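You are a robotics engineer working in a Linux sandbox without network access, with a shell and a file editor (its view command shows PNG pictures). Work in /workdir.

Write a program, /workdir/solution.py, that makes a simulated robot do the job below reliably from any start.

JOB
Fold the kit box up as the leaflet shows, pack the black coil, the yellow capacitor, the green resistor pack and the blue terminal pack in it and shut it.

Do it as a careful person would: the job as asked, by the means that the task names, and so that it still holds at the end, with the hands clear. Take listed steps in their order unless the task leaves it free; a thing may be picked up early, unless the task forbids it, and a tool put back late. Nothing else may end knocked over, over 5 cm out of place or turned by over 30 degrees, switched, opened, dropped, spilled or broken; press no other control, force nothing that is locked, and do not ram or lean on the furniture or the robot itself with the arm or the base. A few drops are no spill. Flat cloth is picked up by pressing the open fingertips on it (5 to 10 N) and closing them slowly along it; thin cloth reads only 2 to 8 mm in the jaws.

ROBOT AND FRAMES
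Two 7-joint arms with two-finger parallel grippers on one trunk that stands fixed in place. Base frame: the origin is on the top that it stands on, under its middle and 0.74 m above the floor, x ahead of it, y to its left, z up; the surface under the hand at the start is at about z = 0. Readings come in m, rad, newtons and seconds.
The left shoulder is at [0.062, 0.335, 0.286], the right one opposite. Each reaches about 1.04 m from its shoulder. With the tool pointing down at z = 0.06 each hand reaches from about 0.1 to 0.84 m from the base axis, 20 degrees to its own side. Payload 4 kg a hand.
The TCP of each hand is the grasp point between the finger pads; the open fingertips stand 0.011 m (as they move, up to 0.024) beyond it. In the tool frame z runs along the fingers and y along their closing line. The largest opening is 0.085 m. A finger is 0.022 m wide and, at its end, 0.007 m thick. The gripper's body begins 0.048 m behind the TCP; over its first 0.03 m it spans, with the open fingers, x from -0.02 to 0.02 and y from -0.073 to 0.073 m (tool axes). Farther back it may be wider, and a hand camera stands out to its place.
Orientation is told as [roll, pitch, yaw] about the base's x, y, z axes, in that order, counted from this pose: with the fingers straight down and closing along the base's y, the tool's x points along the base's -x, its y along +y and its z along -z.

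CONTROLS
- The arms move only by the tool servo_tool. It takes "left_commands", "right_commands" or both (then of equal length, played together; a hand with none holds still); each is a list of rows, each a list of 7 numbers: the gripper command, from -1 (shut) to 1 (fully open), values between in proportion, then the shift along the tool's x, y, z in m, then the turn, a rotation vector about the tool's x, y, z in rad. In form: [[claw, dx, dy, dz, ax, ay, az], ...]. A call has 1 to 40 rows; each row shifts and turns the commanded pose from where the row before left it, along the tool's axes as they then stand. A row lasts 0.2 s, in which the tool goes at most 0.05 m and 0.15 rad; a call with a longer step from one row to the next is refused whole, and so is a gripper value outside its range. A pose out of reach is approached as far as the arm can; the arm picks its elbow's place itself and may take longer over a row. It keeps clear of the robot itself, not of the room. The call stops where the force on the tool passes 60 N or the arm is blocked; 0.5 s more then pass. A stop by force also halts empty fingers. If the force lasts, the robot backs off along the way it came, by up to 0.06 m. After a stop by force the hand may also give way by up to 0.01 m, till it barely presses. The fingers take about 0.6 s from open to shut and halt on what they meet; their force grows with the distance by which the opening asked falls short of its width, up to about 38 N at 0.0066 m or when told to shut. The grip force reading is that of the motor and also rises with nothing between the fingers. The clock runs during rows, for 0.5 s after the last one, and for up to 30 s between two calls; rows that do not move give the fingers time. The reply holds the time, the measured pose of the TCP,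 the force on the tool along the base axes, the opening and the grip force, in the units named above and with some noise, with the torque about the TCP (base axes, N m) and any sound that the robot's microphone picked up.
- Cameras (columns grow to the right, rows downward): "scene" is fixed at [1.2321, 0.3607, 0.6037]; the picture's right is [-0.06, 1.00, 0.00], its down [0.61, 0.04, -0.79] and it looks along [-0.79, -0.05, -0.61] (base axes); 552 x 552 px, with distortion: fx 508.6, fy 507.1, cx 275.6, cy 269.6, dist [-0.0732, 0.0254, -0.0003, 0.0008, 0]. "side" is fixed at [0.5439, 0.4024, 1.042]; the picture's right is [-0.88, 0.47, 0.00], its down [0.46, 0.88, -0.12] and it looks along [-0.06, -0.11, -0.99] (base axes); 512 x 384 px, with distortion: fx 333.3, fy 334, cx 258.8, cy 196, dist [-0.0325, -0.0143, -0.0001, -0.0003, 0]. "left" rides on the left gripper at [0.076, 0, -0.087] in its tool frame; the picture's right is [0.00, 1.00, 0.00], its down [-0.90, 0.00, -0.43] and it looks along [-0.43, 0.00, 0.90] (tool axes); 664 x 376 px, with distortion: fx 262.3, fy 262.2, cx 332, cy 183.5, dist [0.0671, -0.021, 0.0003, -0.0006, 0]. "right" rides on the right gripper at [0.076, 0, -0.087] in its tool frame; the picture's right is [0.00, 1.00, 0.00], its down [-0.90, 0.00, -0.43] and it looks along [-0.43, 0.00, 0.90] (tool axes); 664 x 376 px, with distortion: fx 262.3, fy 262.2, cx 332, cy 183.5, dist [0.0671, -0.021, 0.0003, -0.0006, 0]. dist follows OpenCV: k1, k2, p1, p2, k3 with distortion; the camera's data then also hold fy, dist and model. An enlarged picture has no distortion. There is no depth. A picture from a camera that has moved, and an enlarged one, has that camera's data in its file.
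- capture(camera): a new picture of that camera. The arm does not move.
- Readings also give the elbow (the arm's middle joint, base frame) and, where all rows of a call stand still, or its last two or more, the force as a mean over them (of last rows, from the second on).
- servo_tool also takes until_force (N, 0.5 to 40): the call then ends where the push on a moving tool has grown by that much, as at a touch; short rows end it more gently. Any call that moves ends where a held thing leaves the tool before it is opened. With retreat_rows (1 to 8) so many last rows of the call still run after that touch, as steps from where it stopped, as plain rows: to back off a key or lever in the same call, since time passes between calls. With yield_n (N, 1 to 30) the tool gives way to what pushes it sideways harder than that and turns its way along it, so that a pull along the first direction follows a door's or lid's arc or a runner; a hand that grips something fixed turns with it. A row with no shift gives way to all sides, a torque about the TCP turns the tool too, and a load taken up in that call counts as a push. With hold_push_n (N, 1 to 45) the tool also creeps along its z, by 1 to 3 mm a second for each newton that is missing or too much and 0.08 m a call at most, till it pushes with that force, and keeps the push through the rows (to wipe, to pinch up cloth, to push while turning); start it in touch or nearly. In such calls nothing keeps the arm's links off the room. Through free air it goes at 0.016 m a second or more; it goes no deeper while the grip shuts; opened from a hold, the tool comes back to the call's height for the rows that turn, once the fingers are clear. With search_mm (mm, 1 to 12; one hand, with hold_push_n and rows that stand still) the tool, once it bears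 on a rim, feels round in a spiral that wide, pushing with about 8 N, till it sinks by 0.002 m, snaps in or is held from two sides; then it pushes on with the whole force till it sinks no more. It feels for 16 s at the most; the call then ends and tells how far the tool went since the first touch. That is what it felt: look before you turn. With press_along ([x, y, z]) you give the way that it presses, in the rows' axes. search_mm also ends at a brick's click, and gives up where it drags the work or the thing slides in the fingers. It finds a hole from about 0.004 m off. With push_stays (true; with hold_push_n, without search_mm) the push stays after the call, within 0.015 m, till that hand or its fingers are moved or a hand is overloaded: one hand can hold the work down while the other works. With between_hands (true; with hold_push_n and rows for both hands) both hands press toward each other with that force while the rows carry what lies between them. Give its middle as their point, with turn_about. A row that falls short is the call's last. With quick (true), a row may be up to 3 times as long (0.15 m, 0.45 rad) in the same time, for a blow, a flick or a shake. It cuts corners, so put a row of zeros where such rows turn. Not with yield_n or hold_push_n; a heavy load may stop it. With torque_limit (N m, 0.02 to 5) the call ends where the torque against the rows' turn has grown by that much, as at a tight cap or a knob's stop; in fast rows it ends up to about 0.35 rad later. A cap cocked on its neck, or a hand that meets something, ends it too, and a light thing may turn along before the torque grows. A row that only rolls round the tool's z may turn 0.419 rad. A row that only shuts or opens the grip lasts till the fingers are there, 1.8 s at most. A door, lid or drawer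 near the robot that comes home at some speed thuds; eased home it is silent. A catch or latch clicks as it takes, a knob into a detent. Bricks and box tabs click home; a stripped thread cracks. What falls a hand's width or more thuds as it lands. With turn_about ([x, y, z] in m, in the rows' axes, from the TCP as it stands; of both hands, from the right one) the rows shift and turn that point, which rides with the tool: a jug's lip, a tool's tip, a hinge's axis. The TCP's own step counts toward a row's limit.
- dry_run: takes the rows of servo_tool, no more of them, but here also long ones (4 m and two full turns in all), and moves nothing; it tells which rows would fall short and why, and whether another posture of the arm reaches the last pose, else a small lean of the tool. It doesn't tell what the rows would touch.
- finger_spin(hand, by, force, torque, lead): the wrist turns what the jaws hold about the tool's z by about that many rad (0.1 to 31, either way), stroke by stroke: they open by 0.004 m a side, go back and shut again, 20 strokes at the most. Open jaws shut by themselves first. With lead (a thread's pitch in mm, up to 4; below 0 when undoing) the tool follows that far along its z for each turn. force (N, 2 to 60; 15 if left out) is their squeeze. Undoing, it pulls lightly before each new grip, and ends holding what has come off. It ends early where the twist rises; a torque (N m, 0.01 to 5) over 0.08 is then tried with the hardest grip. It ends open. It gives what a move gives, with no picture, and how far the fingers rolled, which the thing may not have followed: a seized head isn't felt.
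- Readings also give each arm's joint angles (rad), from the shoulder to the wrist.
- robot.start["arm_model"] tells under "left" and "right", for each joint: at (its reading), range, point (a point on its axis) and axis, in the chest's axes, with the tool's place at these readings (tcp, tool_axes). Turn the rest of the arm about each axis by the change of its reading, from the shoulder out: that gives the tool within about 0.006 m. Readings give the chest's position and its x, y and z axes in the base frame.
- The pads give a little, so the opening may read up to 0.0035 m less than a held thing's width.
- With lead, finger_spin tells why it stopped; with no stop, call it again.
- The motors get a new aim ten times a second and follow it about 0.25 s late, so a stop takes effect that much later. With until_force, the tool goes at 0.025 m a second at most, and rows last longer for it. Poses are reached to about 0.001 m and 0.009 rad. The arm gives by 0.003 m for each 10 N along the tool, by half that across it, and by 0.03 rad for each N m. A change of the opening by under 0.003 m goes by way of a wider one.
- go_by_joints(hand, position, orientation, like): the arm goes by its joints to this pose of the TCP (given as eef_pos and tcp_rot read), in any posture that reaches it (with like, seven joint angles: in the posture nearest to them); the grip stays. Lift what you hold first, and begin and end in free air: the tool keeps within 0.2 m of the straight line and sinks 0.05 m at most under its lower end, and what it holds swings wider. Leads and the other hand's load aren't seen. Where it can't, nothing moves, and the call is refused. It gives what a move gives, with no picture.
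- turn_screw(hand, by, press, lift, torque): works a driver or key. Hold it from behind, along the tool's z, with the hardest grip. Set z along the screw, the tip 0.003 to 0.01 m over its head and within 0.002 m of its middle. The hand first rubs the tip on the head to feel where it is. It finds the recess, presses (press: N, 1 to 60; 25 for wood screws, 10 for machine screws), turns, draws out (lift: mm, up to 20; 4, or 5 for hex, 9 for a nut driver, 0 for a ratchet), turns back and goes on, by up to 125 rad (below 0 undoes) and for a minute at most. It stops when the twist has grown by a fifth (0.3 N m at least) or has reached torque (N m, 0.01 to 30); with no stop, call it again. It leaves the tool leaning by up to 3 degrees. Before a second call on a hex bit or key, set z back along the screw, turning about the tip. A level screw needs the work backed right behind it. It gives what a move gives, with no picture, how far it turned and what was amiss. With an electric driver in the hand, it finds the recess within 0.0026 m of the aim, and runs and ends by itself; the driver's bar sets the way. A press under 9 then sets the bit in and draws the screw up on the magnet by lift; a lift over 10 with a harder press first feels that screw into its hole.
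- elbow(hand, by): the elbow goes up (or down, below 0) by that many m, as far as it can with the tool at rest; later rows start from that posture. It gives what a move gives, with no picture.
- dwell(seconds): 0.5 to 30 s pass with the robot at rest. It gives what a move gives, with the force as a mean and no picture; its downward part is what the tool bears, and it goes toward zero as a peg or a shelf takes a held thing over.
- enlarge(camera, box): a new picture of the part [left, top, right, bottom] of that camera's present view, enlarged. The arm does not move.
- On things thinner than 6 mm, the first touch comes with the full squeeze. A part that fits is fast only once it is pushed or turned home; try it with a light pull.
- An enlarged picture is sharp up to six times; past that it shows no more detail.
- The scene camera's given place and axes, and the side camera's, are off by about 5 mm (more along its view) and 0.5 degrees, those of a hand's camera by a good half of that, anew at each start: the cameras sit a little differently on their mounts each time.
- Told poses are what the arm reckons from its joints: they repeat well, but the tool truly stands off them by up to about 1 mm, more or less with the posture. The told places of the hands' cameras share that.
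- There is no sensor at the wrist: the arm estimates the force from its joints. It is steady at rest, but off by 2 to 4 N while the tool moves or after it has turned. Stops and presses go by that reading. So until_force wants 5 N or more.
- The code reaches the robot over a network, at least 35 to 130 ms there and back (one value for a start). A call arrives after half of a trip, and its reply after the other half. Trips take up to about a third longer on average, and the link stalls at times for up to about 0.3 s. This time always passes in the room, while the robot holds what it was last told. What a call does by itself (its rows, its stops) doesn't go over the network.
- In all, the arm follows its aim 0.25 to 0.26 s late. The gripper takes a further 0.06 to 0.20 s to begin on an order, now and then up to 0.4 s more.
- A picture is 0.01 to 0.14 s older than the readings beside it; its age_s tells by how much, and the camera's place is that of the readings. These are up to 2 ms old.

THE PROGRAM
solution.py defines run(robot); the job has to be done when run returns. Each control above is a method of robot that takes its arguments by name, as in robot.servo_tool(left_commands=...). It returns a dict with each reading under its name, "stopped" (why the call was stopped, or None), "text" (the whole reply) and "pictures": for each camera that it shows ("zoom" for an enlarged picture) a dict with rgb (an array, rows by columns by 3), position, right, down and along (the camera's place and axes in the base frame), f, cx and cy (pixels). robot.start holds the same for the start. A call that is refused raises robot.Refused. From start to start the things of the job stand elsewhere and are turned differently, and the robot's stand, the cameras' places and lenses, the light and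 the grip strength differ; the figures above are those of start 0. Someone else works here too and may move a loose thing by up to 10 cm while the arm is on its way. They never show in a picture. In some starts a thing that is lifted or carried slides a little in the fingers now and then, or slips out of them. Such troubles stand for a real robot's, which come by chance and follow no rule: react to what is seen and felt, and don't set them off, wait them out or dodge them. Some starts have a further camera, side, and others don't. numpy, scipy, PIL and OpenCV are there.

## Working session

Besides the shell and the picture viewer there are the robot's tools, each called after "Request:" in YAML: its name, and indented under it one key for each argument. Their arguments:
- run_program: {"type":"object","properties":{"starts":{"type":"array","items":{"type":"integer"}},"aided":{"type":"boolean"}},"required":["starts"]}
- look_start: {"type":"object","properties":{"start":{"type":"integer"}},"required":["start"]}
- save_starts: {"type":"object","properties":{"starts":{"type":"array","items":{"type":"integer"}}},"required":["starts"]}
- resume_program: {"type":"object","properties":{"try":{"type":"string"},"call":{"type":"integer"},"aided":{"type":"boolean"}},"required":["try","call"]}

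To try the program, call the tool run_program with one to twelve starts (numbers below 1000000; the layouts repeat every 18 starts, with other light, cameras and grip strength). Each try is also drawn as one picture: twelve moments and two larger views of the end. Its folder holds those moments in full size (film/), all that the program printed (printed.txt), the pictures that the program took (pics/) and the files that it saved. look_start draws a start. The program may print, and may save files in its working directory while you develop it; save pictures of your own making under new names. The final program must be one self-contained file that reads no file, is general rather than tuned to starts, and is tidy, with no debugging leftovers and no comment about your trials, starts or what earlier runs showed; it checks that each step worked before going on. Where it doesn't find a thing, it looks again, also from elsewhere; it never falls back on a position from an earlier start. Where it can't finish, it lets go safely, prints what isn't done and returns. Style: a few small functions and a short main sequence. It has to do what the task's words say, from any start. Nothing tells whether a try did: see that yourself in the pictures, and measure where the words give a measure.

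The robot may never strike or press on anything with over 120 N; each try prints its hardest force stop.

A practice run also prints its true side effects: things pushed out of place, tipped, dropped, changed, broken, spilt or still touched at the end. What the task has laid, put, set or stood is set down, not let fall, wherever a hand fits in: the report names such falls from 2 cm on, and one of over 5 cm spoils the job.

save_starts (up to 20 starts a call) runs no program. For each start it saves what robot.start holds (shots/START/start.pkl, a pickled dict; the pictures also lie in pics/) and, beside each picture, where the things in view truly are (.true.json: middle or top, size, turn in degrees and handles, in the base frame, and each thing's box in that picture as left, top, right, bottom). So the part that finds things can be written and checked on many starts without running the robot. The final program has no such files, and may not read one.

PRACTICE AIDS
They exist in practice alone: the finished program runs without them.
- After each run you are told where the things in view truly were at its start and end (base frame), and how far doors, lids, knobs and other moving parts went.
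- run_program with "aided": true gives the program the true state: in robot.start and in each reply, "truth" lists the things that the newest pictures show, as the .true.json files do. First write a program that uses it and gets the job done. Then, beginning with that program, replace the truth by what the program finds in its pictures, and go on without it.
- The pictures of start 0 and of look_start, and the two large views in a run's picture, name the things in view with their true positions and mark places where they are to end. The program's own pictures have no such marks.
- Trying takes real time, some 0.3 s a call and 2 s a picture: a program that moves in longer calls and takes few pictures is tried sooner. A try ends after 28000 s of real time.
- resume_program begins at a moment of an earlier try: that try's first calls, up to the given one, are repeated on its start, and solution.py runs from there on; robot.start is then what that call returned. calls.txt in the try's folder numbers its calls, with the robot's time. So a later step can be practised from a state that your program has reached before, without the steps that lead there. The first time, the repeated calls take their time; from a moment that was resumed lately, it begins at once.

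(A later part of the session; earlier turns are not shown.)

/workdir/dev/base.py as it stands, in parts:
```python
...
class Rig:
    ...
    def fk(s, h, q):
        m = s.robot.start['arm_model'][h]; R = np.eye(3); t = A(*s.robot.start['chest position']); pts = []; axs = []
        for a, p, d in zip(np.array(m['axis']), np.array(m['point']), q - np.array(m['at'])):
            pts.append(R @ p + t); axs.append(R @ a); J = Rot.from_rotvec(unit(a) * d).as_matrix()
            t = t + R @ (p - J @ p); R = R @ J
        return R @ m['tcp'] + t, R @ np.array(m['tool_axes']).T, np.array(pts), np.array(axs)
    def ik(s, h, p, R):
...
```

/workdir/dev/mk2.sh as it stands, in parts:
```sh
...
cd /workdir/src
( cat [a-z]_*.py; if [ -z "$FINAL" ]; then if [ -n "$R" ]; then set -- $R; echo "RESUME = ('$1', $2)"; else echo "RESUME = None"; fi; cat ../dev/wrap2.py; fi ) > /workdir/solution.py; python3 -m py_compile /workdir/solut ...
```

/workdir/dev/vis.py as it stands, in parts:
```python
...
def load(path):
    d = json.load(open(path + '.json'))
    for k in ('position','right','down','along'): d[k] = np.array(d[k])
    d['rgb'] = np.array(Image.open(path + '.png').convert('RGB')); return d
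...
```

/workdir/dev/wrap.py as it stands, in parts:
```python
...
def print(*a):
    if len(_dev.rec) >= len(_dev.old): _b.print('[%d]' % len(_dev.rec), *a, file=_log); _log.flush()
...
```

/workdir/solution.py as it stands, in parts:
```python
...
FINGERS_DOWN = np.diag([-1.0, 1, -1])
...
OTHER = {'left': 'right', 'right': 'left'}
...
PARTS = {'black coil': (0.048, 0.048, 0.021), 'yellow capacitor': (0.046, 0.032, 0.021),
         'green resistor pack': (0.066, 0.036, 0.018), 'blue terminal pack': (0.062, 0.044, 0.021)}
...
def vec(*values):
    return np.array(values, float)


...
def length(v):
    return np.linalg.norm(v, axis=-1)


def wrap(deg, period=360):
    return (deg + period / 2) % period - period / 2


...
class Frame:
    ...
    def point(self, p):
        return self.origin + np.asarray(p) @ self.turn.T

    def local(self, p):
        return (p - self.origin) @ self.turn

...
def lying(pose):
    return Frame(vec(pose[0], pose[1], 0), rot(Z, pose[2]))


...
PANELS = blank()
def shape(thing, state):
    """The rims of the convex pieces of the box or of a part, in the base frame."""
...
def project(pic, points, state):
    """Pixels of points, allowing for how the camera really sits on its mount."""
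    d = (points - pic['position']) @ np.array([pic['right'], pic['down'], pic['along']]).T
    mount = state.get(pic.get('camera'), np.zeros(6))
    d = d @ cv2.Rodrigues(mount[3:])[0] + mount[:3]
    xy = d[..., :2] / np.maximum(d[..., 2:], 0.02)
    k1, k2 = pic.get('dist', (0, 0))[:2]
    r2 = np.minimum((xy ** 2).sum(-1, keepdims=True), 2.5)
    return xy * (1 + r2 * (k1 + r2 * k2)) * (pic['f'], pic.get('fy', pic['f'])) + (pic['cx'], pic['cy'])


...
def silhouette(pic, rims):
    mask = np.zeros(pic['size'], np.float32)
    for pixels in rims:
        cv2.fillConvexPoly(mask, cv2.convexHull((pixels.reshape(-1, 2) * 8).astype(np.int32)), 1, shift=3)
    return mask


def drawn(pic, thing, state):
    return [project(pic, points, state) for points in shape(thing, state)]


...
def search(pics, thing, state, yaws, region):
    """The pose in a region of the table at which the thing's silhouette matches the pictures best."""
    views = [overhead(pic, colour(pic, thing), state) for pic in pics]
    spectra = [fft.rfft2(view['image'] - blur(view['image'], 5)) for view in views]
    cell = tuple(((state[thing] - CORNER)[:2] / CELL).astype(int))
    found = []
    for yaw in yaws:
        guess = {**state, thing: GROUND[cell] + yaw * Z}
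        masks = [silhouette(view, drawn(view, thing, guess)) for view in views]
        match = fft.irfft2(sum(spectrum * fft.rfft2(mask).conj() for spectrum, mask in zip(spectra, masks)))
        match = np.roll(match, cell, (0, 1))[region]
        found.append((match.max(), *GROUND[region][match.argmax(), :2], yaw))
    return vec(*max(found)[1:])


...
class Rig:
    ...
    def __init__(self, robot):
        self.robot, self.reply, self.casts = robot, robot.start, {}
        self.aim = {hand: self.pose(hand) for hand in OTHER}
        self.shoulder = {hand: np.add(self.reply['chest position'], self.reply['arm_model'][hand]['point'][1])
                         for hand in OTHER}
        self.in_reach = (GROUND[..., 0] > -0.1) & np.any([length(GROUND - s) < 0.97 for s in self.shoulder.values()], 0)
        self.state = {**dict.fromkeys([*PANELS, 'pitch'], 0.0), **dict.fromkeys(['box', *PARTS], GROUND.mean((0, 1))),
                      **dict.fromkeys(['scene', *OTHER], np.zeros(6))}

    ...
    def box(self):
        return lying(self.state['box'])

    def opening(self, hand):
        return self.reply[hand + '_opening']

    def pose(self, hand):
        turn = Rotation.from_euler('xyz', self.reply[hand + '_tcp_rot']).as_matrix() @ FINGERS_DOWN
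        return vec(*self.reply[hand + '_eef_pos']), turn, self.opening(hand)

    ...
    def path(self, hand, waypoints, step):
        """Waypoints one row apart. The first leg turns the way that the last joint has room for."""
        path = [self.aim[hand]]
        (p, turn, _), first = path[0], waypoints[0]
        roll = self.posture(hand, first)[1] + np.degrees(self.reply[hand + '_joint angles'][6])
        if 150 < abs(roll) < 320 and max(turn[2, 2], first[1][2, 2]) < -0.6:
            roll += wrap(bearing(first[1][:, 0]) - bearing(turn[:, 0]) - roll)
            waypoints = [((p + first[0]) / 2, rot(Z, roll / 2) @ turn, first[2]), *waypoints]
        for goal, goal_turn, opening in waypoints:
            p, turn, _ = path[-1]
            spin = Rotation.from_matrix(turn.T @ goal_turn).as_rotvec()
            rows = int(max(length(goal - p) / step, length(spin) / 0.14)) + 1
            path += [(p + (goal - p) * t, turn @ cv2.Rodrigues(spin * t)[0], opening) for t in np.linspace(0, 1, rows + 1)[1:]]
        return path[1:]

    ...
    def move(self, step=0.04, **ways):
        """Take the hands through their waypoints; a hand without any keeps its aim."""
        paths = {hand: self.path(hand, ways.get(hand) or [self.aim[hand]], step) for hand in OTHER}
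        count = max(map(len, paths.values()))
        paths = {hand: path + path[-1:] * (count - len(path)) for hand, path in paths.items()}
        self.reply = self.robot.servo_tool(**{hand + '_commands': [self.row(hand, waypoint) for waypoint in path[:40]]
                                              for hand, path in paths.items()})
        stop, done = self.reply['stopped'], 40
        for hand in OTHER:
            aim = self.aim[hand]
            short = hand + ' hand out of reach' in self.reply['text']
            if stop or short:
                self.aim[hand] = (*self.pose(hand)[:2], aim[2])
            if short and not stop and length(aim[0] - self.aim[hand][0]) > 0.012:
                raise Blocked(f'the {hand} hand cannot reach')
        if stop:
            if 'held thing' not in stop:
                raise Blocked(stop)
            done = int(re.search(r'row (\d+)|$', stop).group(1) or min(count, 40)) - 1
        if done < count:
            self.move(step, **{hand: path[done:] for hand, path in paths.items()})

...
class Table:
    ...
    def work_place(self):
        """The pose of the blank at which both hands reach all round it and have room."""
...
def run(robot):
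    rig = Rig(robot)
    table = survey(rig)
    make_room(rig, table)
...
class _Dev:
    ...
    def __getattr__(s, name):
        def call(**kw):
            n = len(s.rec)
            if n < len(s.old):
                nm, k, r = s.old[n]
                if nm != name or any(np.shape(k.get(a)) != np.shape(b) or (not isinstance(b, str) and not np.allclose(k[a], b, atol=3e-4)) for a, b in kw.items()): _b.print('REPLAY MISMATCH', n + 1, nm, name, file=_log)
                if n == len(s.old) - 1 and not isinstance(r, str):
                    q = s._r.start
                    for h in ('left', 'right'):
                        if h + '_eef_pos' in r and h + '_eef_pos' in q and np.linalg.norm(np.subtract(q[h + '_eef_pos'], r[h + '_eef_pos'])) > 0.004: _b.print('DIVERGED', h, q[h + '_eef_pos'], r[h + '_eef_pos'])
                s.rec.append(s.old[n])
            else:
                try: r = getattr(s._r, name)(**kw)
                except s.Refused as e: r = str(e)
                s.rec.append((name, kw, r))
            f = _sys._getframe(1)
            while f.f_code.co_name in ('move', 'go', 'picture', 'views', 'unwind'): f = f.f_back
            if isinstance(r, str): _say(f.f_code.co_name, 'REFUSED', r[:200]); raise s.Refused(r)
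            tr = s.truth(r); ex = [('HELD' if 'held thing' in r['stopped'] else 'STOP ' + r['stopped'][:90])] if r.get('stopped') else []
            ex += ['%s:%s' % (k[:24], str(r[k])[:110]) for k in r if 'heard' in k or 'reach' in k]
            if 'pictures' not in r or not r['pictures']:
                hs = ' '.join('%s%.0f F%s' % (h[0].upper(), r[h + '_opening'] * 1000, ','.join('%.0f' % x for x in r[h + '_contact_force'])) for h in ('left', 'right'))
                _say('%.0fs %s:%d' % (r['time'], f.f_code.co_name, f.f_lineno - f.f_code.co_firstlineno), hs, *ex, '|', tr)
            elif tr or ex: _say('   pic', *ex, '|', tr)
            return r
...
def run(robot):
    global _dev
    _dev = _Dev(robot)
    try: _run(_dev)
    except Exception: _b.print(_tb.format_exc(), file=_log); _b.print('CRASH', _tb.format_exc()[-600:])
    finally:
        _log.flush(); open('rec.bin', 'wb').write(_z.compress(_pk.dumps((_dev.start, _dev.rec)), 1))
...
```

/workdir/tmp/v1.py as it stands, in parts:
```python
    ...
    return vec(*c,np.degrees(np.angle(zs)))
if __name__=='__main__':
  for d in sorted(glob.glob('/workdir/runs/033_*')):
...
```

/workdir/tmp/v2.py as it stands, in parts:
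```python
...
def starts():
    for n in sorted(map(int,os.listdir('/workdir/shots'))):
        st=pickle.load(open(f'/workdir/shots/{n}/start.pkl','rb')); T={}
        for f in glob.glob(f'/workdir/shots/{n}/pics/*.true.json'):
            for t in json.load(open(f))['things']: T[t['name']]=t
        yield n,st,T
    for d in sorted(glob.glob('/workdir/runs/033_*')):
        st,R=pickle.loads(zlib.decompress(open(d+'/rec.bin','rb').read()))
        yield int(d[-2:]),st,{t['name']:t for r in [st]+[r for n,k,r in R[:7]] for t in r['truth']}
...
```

```bash
cd /workdir && cat > dev/mock.py <<'E'
"""Offline dry run: perfect arms, flat-shaded pictures; the world follows the program's own expectations."""
import sys, glob, pickle, json, time
exec(compile(''.join(open(f).read() for f in sorted(glob.glob('/workdir/src/[a-z]_*.py'))), '/workdir/solution.py', 'exec'))
np.set_printoptions(precision=3, suppress=True, linewidth=200)
class Mock:
    class Refused(Exception): pass
    def __init__(s, n):
        s.start = pickle.load(open(f'/workdir/shots/{n}/start.pkl', 'rb')); T = {}; s.n = n; s.t = 0; s.calls = s.pics = 0; s.rig = None; s.warn = {}; s.trace = []
        for f in glob.glob(f'/workdir/shots/{n}/pics/*.true.json'):
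            for t in json.load(open(f))['things']: T[t['name']] = t
        s.T = T; s.true = {**dict.fromkeys([*PANELS, 'pitch'], 0.0), 'box': vec(*T['kit box']['centre'][:2], wrap(T['kit box']['yaw'] - 90)), **{p: vec(*T[p]['centre'][:2], T[p]['yaw']) for p in PARTS}}
        s.p = {h: vec(*s.start[h + '_eef_pos']) for h in OTHER}; s.R = {h: Rotation.from_euler('xyz', s.start[h + '_tcp_rot']).as_matrix() @ FINGERS_DOWN for h in OTHER}
        s.op = dict.fromkeys(OTHER, 0.085); s.q = {h: vec(*s.start[h + '_joint angles']) for h in OTHER}; s.pts = {h: s.fk(h, s.q[h])[2] for h in OTHER}
    def fk(s, h, q):
        m = s.start['arm_model'][h]; R = np.eye(3); t = vec(*s.start['chest position']); pts = []; axs = []
        for a, p, d in zip(np.array(m['axis']), np.array(m['point']), q - np.array(m['at'])):
            pts.append(R @ p + t); axs.append(R @ a); J = cv2.Rodrigues(a / length(a) * d)[0]; t = t + R @ (p - J @ p); R = R @ J
        return R @ m['tcp'] + t, R @ np.array(m['tool_axes']).T, np.array(pts), np.array(axs)
    def ik(s, h, n=6):
        q = s.q[h]
        for i in range(n):
            P, Q, pts, axs = s.fk(h, q); e = np.r_[s.p[h] - P, cv2.Rodrigues(s.R[h] @ Q.T)[0].ravel()]
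            if abs(e).max() < 5e-4: break
            J = np.r_[np.cross(axs, P - pts).T, axs.T]; J[:, 2] = 0
            d = J.T @ np.linalg.solve(J @ J.T + 1e-4 * np.eye(6), e); q += d * min(1, 0.3 / max(abs(d).max(), 1e-9))
        s.pts[h] = pts; return length(e[:3])
    def who(s):
        f = sys._getframe(2)
        while f.f_code.co_name in ('move', 'go'): f = f.f_back
        return '%s:%d' % (f.f_code.co_name, f.f_lineno - f.f_code.co_firstlineno)
    def body(s, h):
        F = Frame(s.p[h], s.R[h]); o = s.op[h] / 2; el, wr, sh = s.pts[h][3], F.point(-0.31 * Z), s.pts[h][1]
        B = [(F.point(vec(0, k * (o + 0.004), z)), r) for k in (1, -1) for z, r in ((0.012, 0.01), (-0.01, 0.012), (-0.03, 0.019))] + [(F.point(vec(0, k * 0.045, -0.06)), 0.022) for k in (1, -1)]
        B += [(F.point(vec(0.08, y, -0.095)), 0.022) for y in (-0.025, 0, 0.025)] + [(F.point(-z * Z), 0.04 if z < 0.13 else 0.046) for z in np.arange(0.09, 0.32, 0.03)]
        B += [(p, 0.046) for a, b in ((wr, el), (el, sh), (sh, sh * (1, 1, 0))) for p in np.linspace(a, b, 9)]
        return np.array([p for p, r in B]), np.array([r for p, r in B])
    def note(s, key, v, who): s.warn[who, key] = max(s.warn.get((who, key), -1e9), round(float(v)))
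    def reply(s):
        r = {'stopped': None, 'text': '', 'time': s.t, 'heard': 'click, click'}
        for h in OTHER: r.update({h + '_eef_pos': s.p[h], h + '_tcp_rot': Rotation.from_matrix(s.R[h] @ FINGERS_DOWN).as_euler('xyz'), h + '_opening': max(s.op[h], s.floor), h + '_joint angles': s.q[h].copy(), h + '_elbow': s.pts[h][3], h + '_contact_force': (0, 0, 20)})
        return r
    floor = 0
    def servo_tool(s, **kw):
        who = s.who(); s.calls += 1; s.t += 0.6; s.floor = 0.04 if who[:4] in ('take', 'carr') else 0.0095 if who[:4] in ('lock', 'tip_') else 0.003
        for i in range(len(kw['left_commands'])):
            s.t += 0.2
            for h in OTHER:
                r = vec(*kw[h + '_commands'][i]); assert abs(r[0]) <= 1 and length(r[1:4]) <= 0.05 and length(r[4:]) <= 0.15
                s.op[h] = (r[0] + 1) * 0.0425; s.p[h] = s.p[h] + s.R[h] @ r[1:4]; s.R[h] = s.R[h] @ cv2.Rodrigues(r[4:])[0]; e = s.ik(h)
                if e > 0.003: s.note(h + ' short', e * 1000, who)
                for j, lim in enumerate((175, 126, 175, 145, 175, 117, 175)):
                    if abs(np.degrees(s.q[h][j])) > lim - 4: s.note('%s j%d' % (h, j + 1), abs(np.degrees(s.q[h][j])), who)
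            (a, ra), (b, rb) = s.body('left'), s.body('right'); gap = (length(a[:, None] - b) - ra[:, None] - rb)
            if gap.min() < 0.012: s.note('hands overlap', -gap.min() * 1000, who)
            for h, c, r in (('left', a, ra), ('right', b, rb)):
                g = (length(c[:, :2]) - r - np.where(c[:, 2] < 0.15, 0.06, 0.025)).min()
                if g < 0.015: s.note(h + ' pole overlap', -g * 1000, who)
                if 'leaflet' in s.T:
                    L = lying((*s.T['leaflet']['centre'][:2], s.T['leaflet']['yaw'] + 180)).local(c) - vec(0, 0.096, 0); d = vec(0, -0.193, 0.265)
                    g = (length(L - np.clip(L @ d / (d @ d), 0, 1)[:, None] * d - np.clip(L[:, :1], -0.21, 0.21) * X) - r).min()
                    if g < 0.015: s.note(h + ' leaflet overlap', -g * 1000, who)
        return s.reply()
    def go_by_joints(s, hand, position, orientation, like):
        s.p[hand] = vec(*position); s.R[hand] = Rotation.from_euler('xyz', orientation).as_matrix() @ FINGERS_DOWN; s.q[hand] = vec(*like); s.ik(hand, 60); s.t += 5; return s.reply()
    def render(s, pic):
        s.pics += 1; s.t += 0.3; h, w = pic['rgb'].shape[:2]; pic = {k: v for k, v in pic.items() if k != 'dist'}; st = s.rig.state if s.rig else s.true
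        im = np.zeros((h, w, 3), np.uint8); im[:] = (104, 96, 84); x, y = np.meshgrid(np.arange(w) + 0.5, np.arange(h) + 0.5)
        d = pic['along'] + ((x - pic['cx']) / pic['f'])[..., None] * pic['right'] + ((y - pic['cy']) / pic.get('fy', pic['f']))[..., None] * pic['down']; G = pic['position'] - d * (pic['position'][2] / np.minimum(d[..., 2:], -1e-6))
        lo, hi = ((-0.4, -1, -1), (0.385, 0.56, 1)) if s.n % 18 == 14 else ((-0.05, -0.45, -1), (1.5, 0.395, 1)); im[((G > lo) & (G < hi)).all(-1)] = 140
        P = {**pic, 'size': (h, w), 'cx': pic['cx'] - 0.5, 'cy': pic['cy'] - 0.5}
        if 'leaflet' in s.T: im[(abs(lying((*s.T['leaflet']['centre'][:2], s.T['leaflet']['yaw'])).local(G)) < (0.21, 0.096, 1)).all(-1)] = (220, 210, 195)
        for th, c in zip(['box', *PARTS], ((210, 180, 135), (120, 70, 45), (230, 205, 60), (70, 150, 90), (50, 90, 160))): im[silhouette(P, drawn(P, th, st)) > 0] = c
        return {**pic, 'rgb': im}
    def capture(s, camera):
        pic = dict(s.start['pictures'][camera])
        if camera in OTHER: R = s.R[camera]; pic.update(position=s.p[camera] + R @ (0.076, 0, -0.087), right=R[:, 1], down=R @ (-0.902, 0, -0.431), along=R @ (-0.431, 0, 0.902))
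        return {'pictures': {camera: s.render(pic)}}
    def enlarge(s, camera, box):
        p = s.start['pictures'][camera]; k = 552 / max(box[2] - box[0], box[3] - box[1])
        return {'pictures': {'zoom': s.render({**p, 'f': p['f'] * k, 'fy': p['fy'] * k, 'cx': (p['cx'] - box[0]) * k, 'cy': (p['cy'] - box[1]) * k})}}
_survey, _slide, _carry = survey, slide, carry
def survey(rig):
    t = _survey(rig); rig.robot.rig = rig; print('  goal', t.work_place(), end=' '); return t
def slide(rig, poses): _slide(rig, poses); print('slid', rig.state['box'], end=' ')
def carry(rig, name, grip, spot, *a): print(name[:5], grip[0][0], '%.0f/%d' % (wrap(grip[1]), grip[2]), spot[:2], end=' '); return _carry(rig, name, grip, spot, *a)
if __name__ == '__main__':
    for n in map(int, sys.argv[1:]):
        m = Mock(n); t0 = time.time(); print(n, end=''); run(m); print('\n    %.0f s, %d calls, %d pics, cpu %.0f;' % (m.t, m.calls, m.pics, time.time() - t0), ', '.join('%s %s %d' % (*k, v) for k, v in m.warn.items()))
E
python3 dev/mock.py 0 1 2 3 4 5 6 9 10 11 12 14 17
```

```text
0  goal [ 0.46  0.19 -8.  ] yello l 16/0 [ 0.615 -0.03 ] blue  l 56/0 [0.75 0.33] slid [ 0.46  0.19 -8.  ] 
    101 s, 25 calls, 27 pics, cpu 8; look_round:3 right j7 316, hover:4 right j7 645, take:5 right j7 655, take:15 right j7 694, carry:9 right j7 655, carry:12 right j7 655, carry:14 right j7 655, rise:3 right j7 655, slide:9 right j7 587, slide:10 right j7 594, slide:11 right j7 592
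1  goal [ 0.45  0.16 -4.  ] yello l -79/15 [0.81 0.33] slid [ 0.45  0.16 -4.  ] 
    86 s, 18 calls, 21 pics, cpu 7; look_round:3 right j7 314, hover:4 right j7 645, take:5 right j7 295, take:15 right j7 694, carry:9 right j7 655, carry:12 right j7 655, carry:14 right j7 655, rise:3 right j7 655, slide:9 right j7 606, slide:10 right j7 606, slide:11 right j7 594
2  goal [ 0.45  0.16 -4.  ] slid [ 0.45  0.16 -4.  ] 
    48 s, 9 calls, 15 pics, cpu 6; look_round:3 right j7 315, look_round:7 right j6 113, hover:4 right j7 231, slide:9 right j7 240, slide:10 right j7 240, slide:11 right j7 235
3  goal [ 0.45  0.19 -4.  ] green l -18/0 [0.645 0.   ] slid [ 0.45  0.19 -4.  ] 
    66 s, 16 calls, 21 pics, cpu 6; look_round:3 right j7 317, hover:4 right j7 500, take:5 right j7 493, take:15 right j7 425, carry:9 right j7 425, carry:12 right j7 425, carry:14 right j7 425, rise:3 right j7 425, slide:9 right j7 496, slide:10 right j7 494, slide:11 right j7 489
4  goal [ 0.45  0.19 -4.  ] black l -1/15 [0.81 0.33] slid [ 0.45  0.19 -4.  ] 
    81 s, 18 calls, 21 pics, cpu 7; look_round:3 right j7 315, hover:4 right j7 645, take:5 right j7 295, take:15 right j7 694, carry:9 right j7 655, carry:12 right j7 655, carry:14 right j7 655, rise:3 right j7 655, slide:9 right j7 592, slide:10 right j7 593, slide:11 right j7 592
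5  goal [ 0.45  0.17 -4.  ] black l -1/15 [0.78 0.24] green l 23/25 [0.795 0.015] slid [ 0.45  0.17 -4.  ] 
    101 s, 25 calls, 27 pics, cpu 8; look_round:3 right j7 316, hover:4 right j7 646, take:5 right j7 655, take:15 right j7 694, carry:9 right j7 655, carry:12 right j7 655, carry:14 right j7 655, rise:3 right j7 655, slide:9 right j7 591, slide:10 right j7 593, slide:11 right j7 593
6  goal [ 0.45  0.16 -4.  ] black l -1/0 [0.72  0.345] green l -26/15 [0.765 0.15 ] slid [ 0.45  0.16 -4.  ] 
    100 s, 25 calls, 27 pics, cpu 8; look_round:3 right j7 313, hover:4 right j7 645, take:5 right j7 655, take:15 right j7 694, carry:9 right j7 655, carry:12 right j7 655, carry:14 right j7 655, rise:3 right j7 655, slide:9 right j7 585, slide:10 right j7 596, slide:11 right j7 593
9  goal [0.46 0.21 0.  ] black l -16/0 [0.735 0.33 ] yello l 52/15 [0.75 0.06] slid [0.46 0.21 0.  ] 
    103 s, 25 calls, 27 pics, cpu 7; look_round:3 right j7 315, hover:4 right j7 644, take:5 right j7 655, take:15 right j7 694, carry:9 right j7 655, carry:12 right j7 655, carry:14 right j7 655, rise:3 right j7 655, slide:9 right j7 580, slide:10 right j7 595, slide:11 right j7 592
10  goal [ 0.45  0.16 -4.  ] black l -2/15 [0.825 0.33 ] blue  l 1/15 [0.795 0.135] slid [  0.403   0.112 -89.702] slid [  0.449   0.145 -17.154] slid [ 0.45  0.16 -4.  ] 
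    120 s, 33 calls, 35 pics, cpu 9; look_round:3 right j7 316, hover:4 right j7 644, take:5 right j7 654, take:15 right j7 694, carry:9 right j7 654, carry:12 right j7 654, carry:14 right j7 654, rise:3 right j7 654, slide:9 right j7 594, slide:10 right j7 597, slide:11 right j7 597
11  goal [ 0.44  0.16 -8.  ] black l -16/15 [0.72  0.045] slid [ 0.44  0.16 -8.  ] 
    67 s, 16 calls, 21 pics, cpu 7; look_round:3 right j7 315, hover:4 right j7 503, take:5 right j7 485, take:15 right j7 425, carry:9 right j7 425, carry:12 right j7 425, carry:14 right j7 425, rise:3 right j7 425, slide:9 right j7 491, slide:10 right j7 491, slide:11 right j7 489
12  goal [ 0.46  0.2  -4.  ] slid [ 0.46  0.2  -4.  ] 
    46 s, 9 calls, 15 pics, cpu 6; look_round:3 right j7 314, hover:4 right j7 500, slide:9 right j7 487, slide:10 right j7 489, slide:11 right j7 489
14  goal [  0.3    0.01 -36.  ] green l -53/0 [ 0.285 -0.315] slid [  0.3    0.01 -36.  ] 
    88 s, 18 calls, 21 pics, cpu 7; look_round:3 right j7 319, hover:4 right j7 644, take:5 right j7 295, take:5 hands overlap 9, take:15 right j7 694, carry:9 right j7 655, carry:12 right j7 655, carry:14 right j7 655, carry:14 hands overlap 29, rise:3 right j7 655, rise:3 hands overlap 28, hover:4 hands overlap 77, slide:9 right j7 571, slide:9 left j4 141, slide:10 left j4 141, slide:10 right j7 601, slide:11 right j7 596
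17  goal [ 0.47  0.19 -4.  ] black l -16/25 [0.855 0.315] slid [ 0.47  0.19 -4.  ] 
    82 s, 18 calls, 21 pics, cpu 8; look_round:3 right j7 318, hover:4 right j7 645, take:5 right j7 295, take:15 right j7 694, carry:9 right j7 655, carry:12 right j7 655, carry:14 right j7 655, rise:3 right j7 655, slide:9 right j7 594, slide:10 right j7 597, slide:11 right j7 594
```

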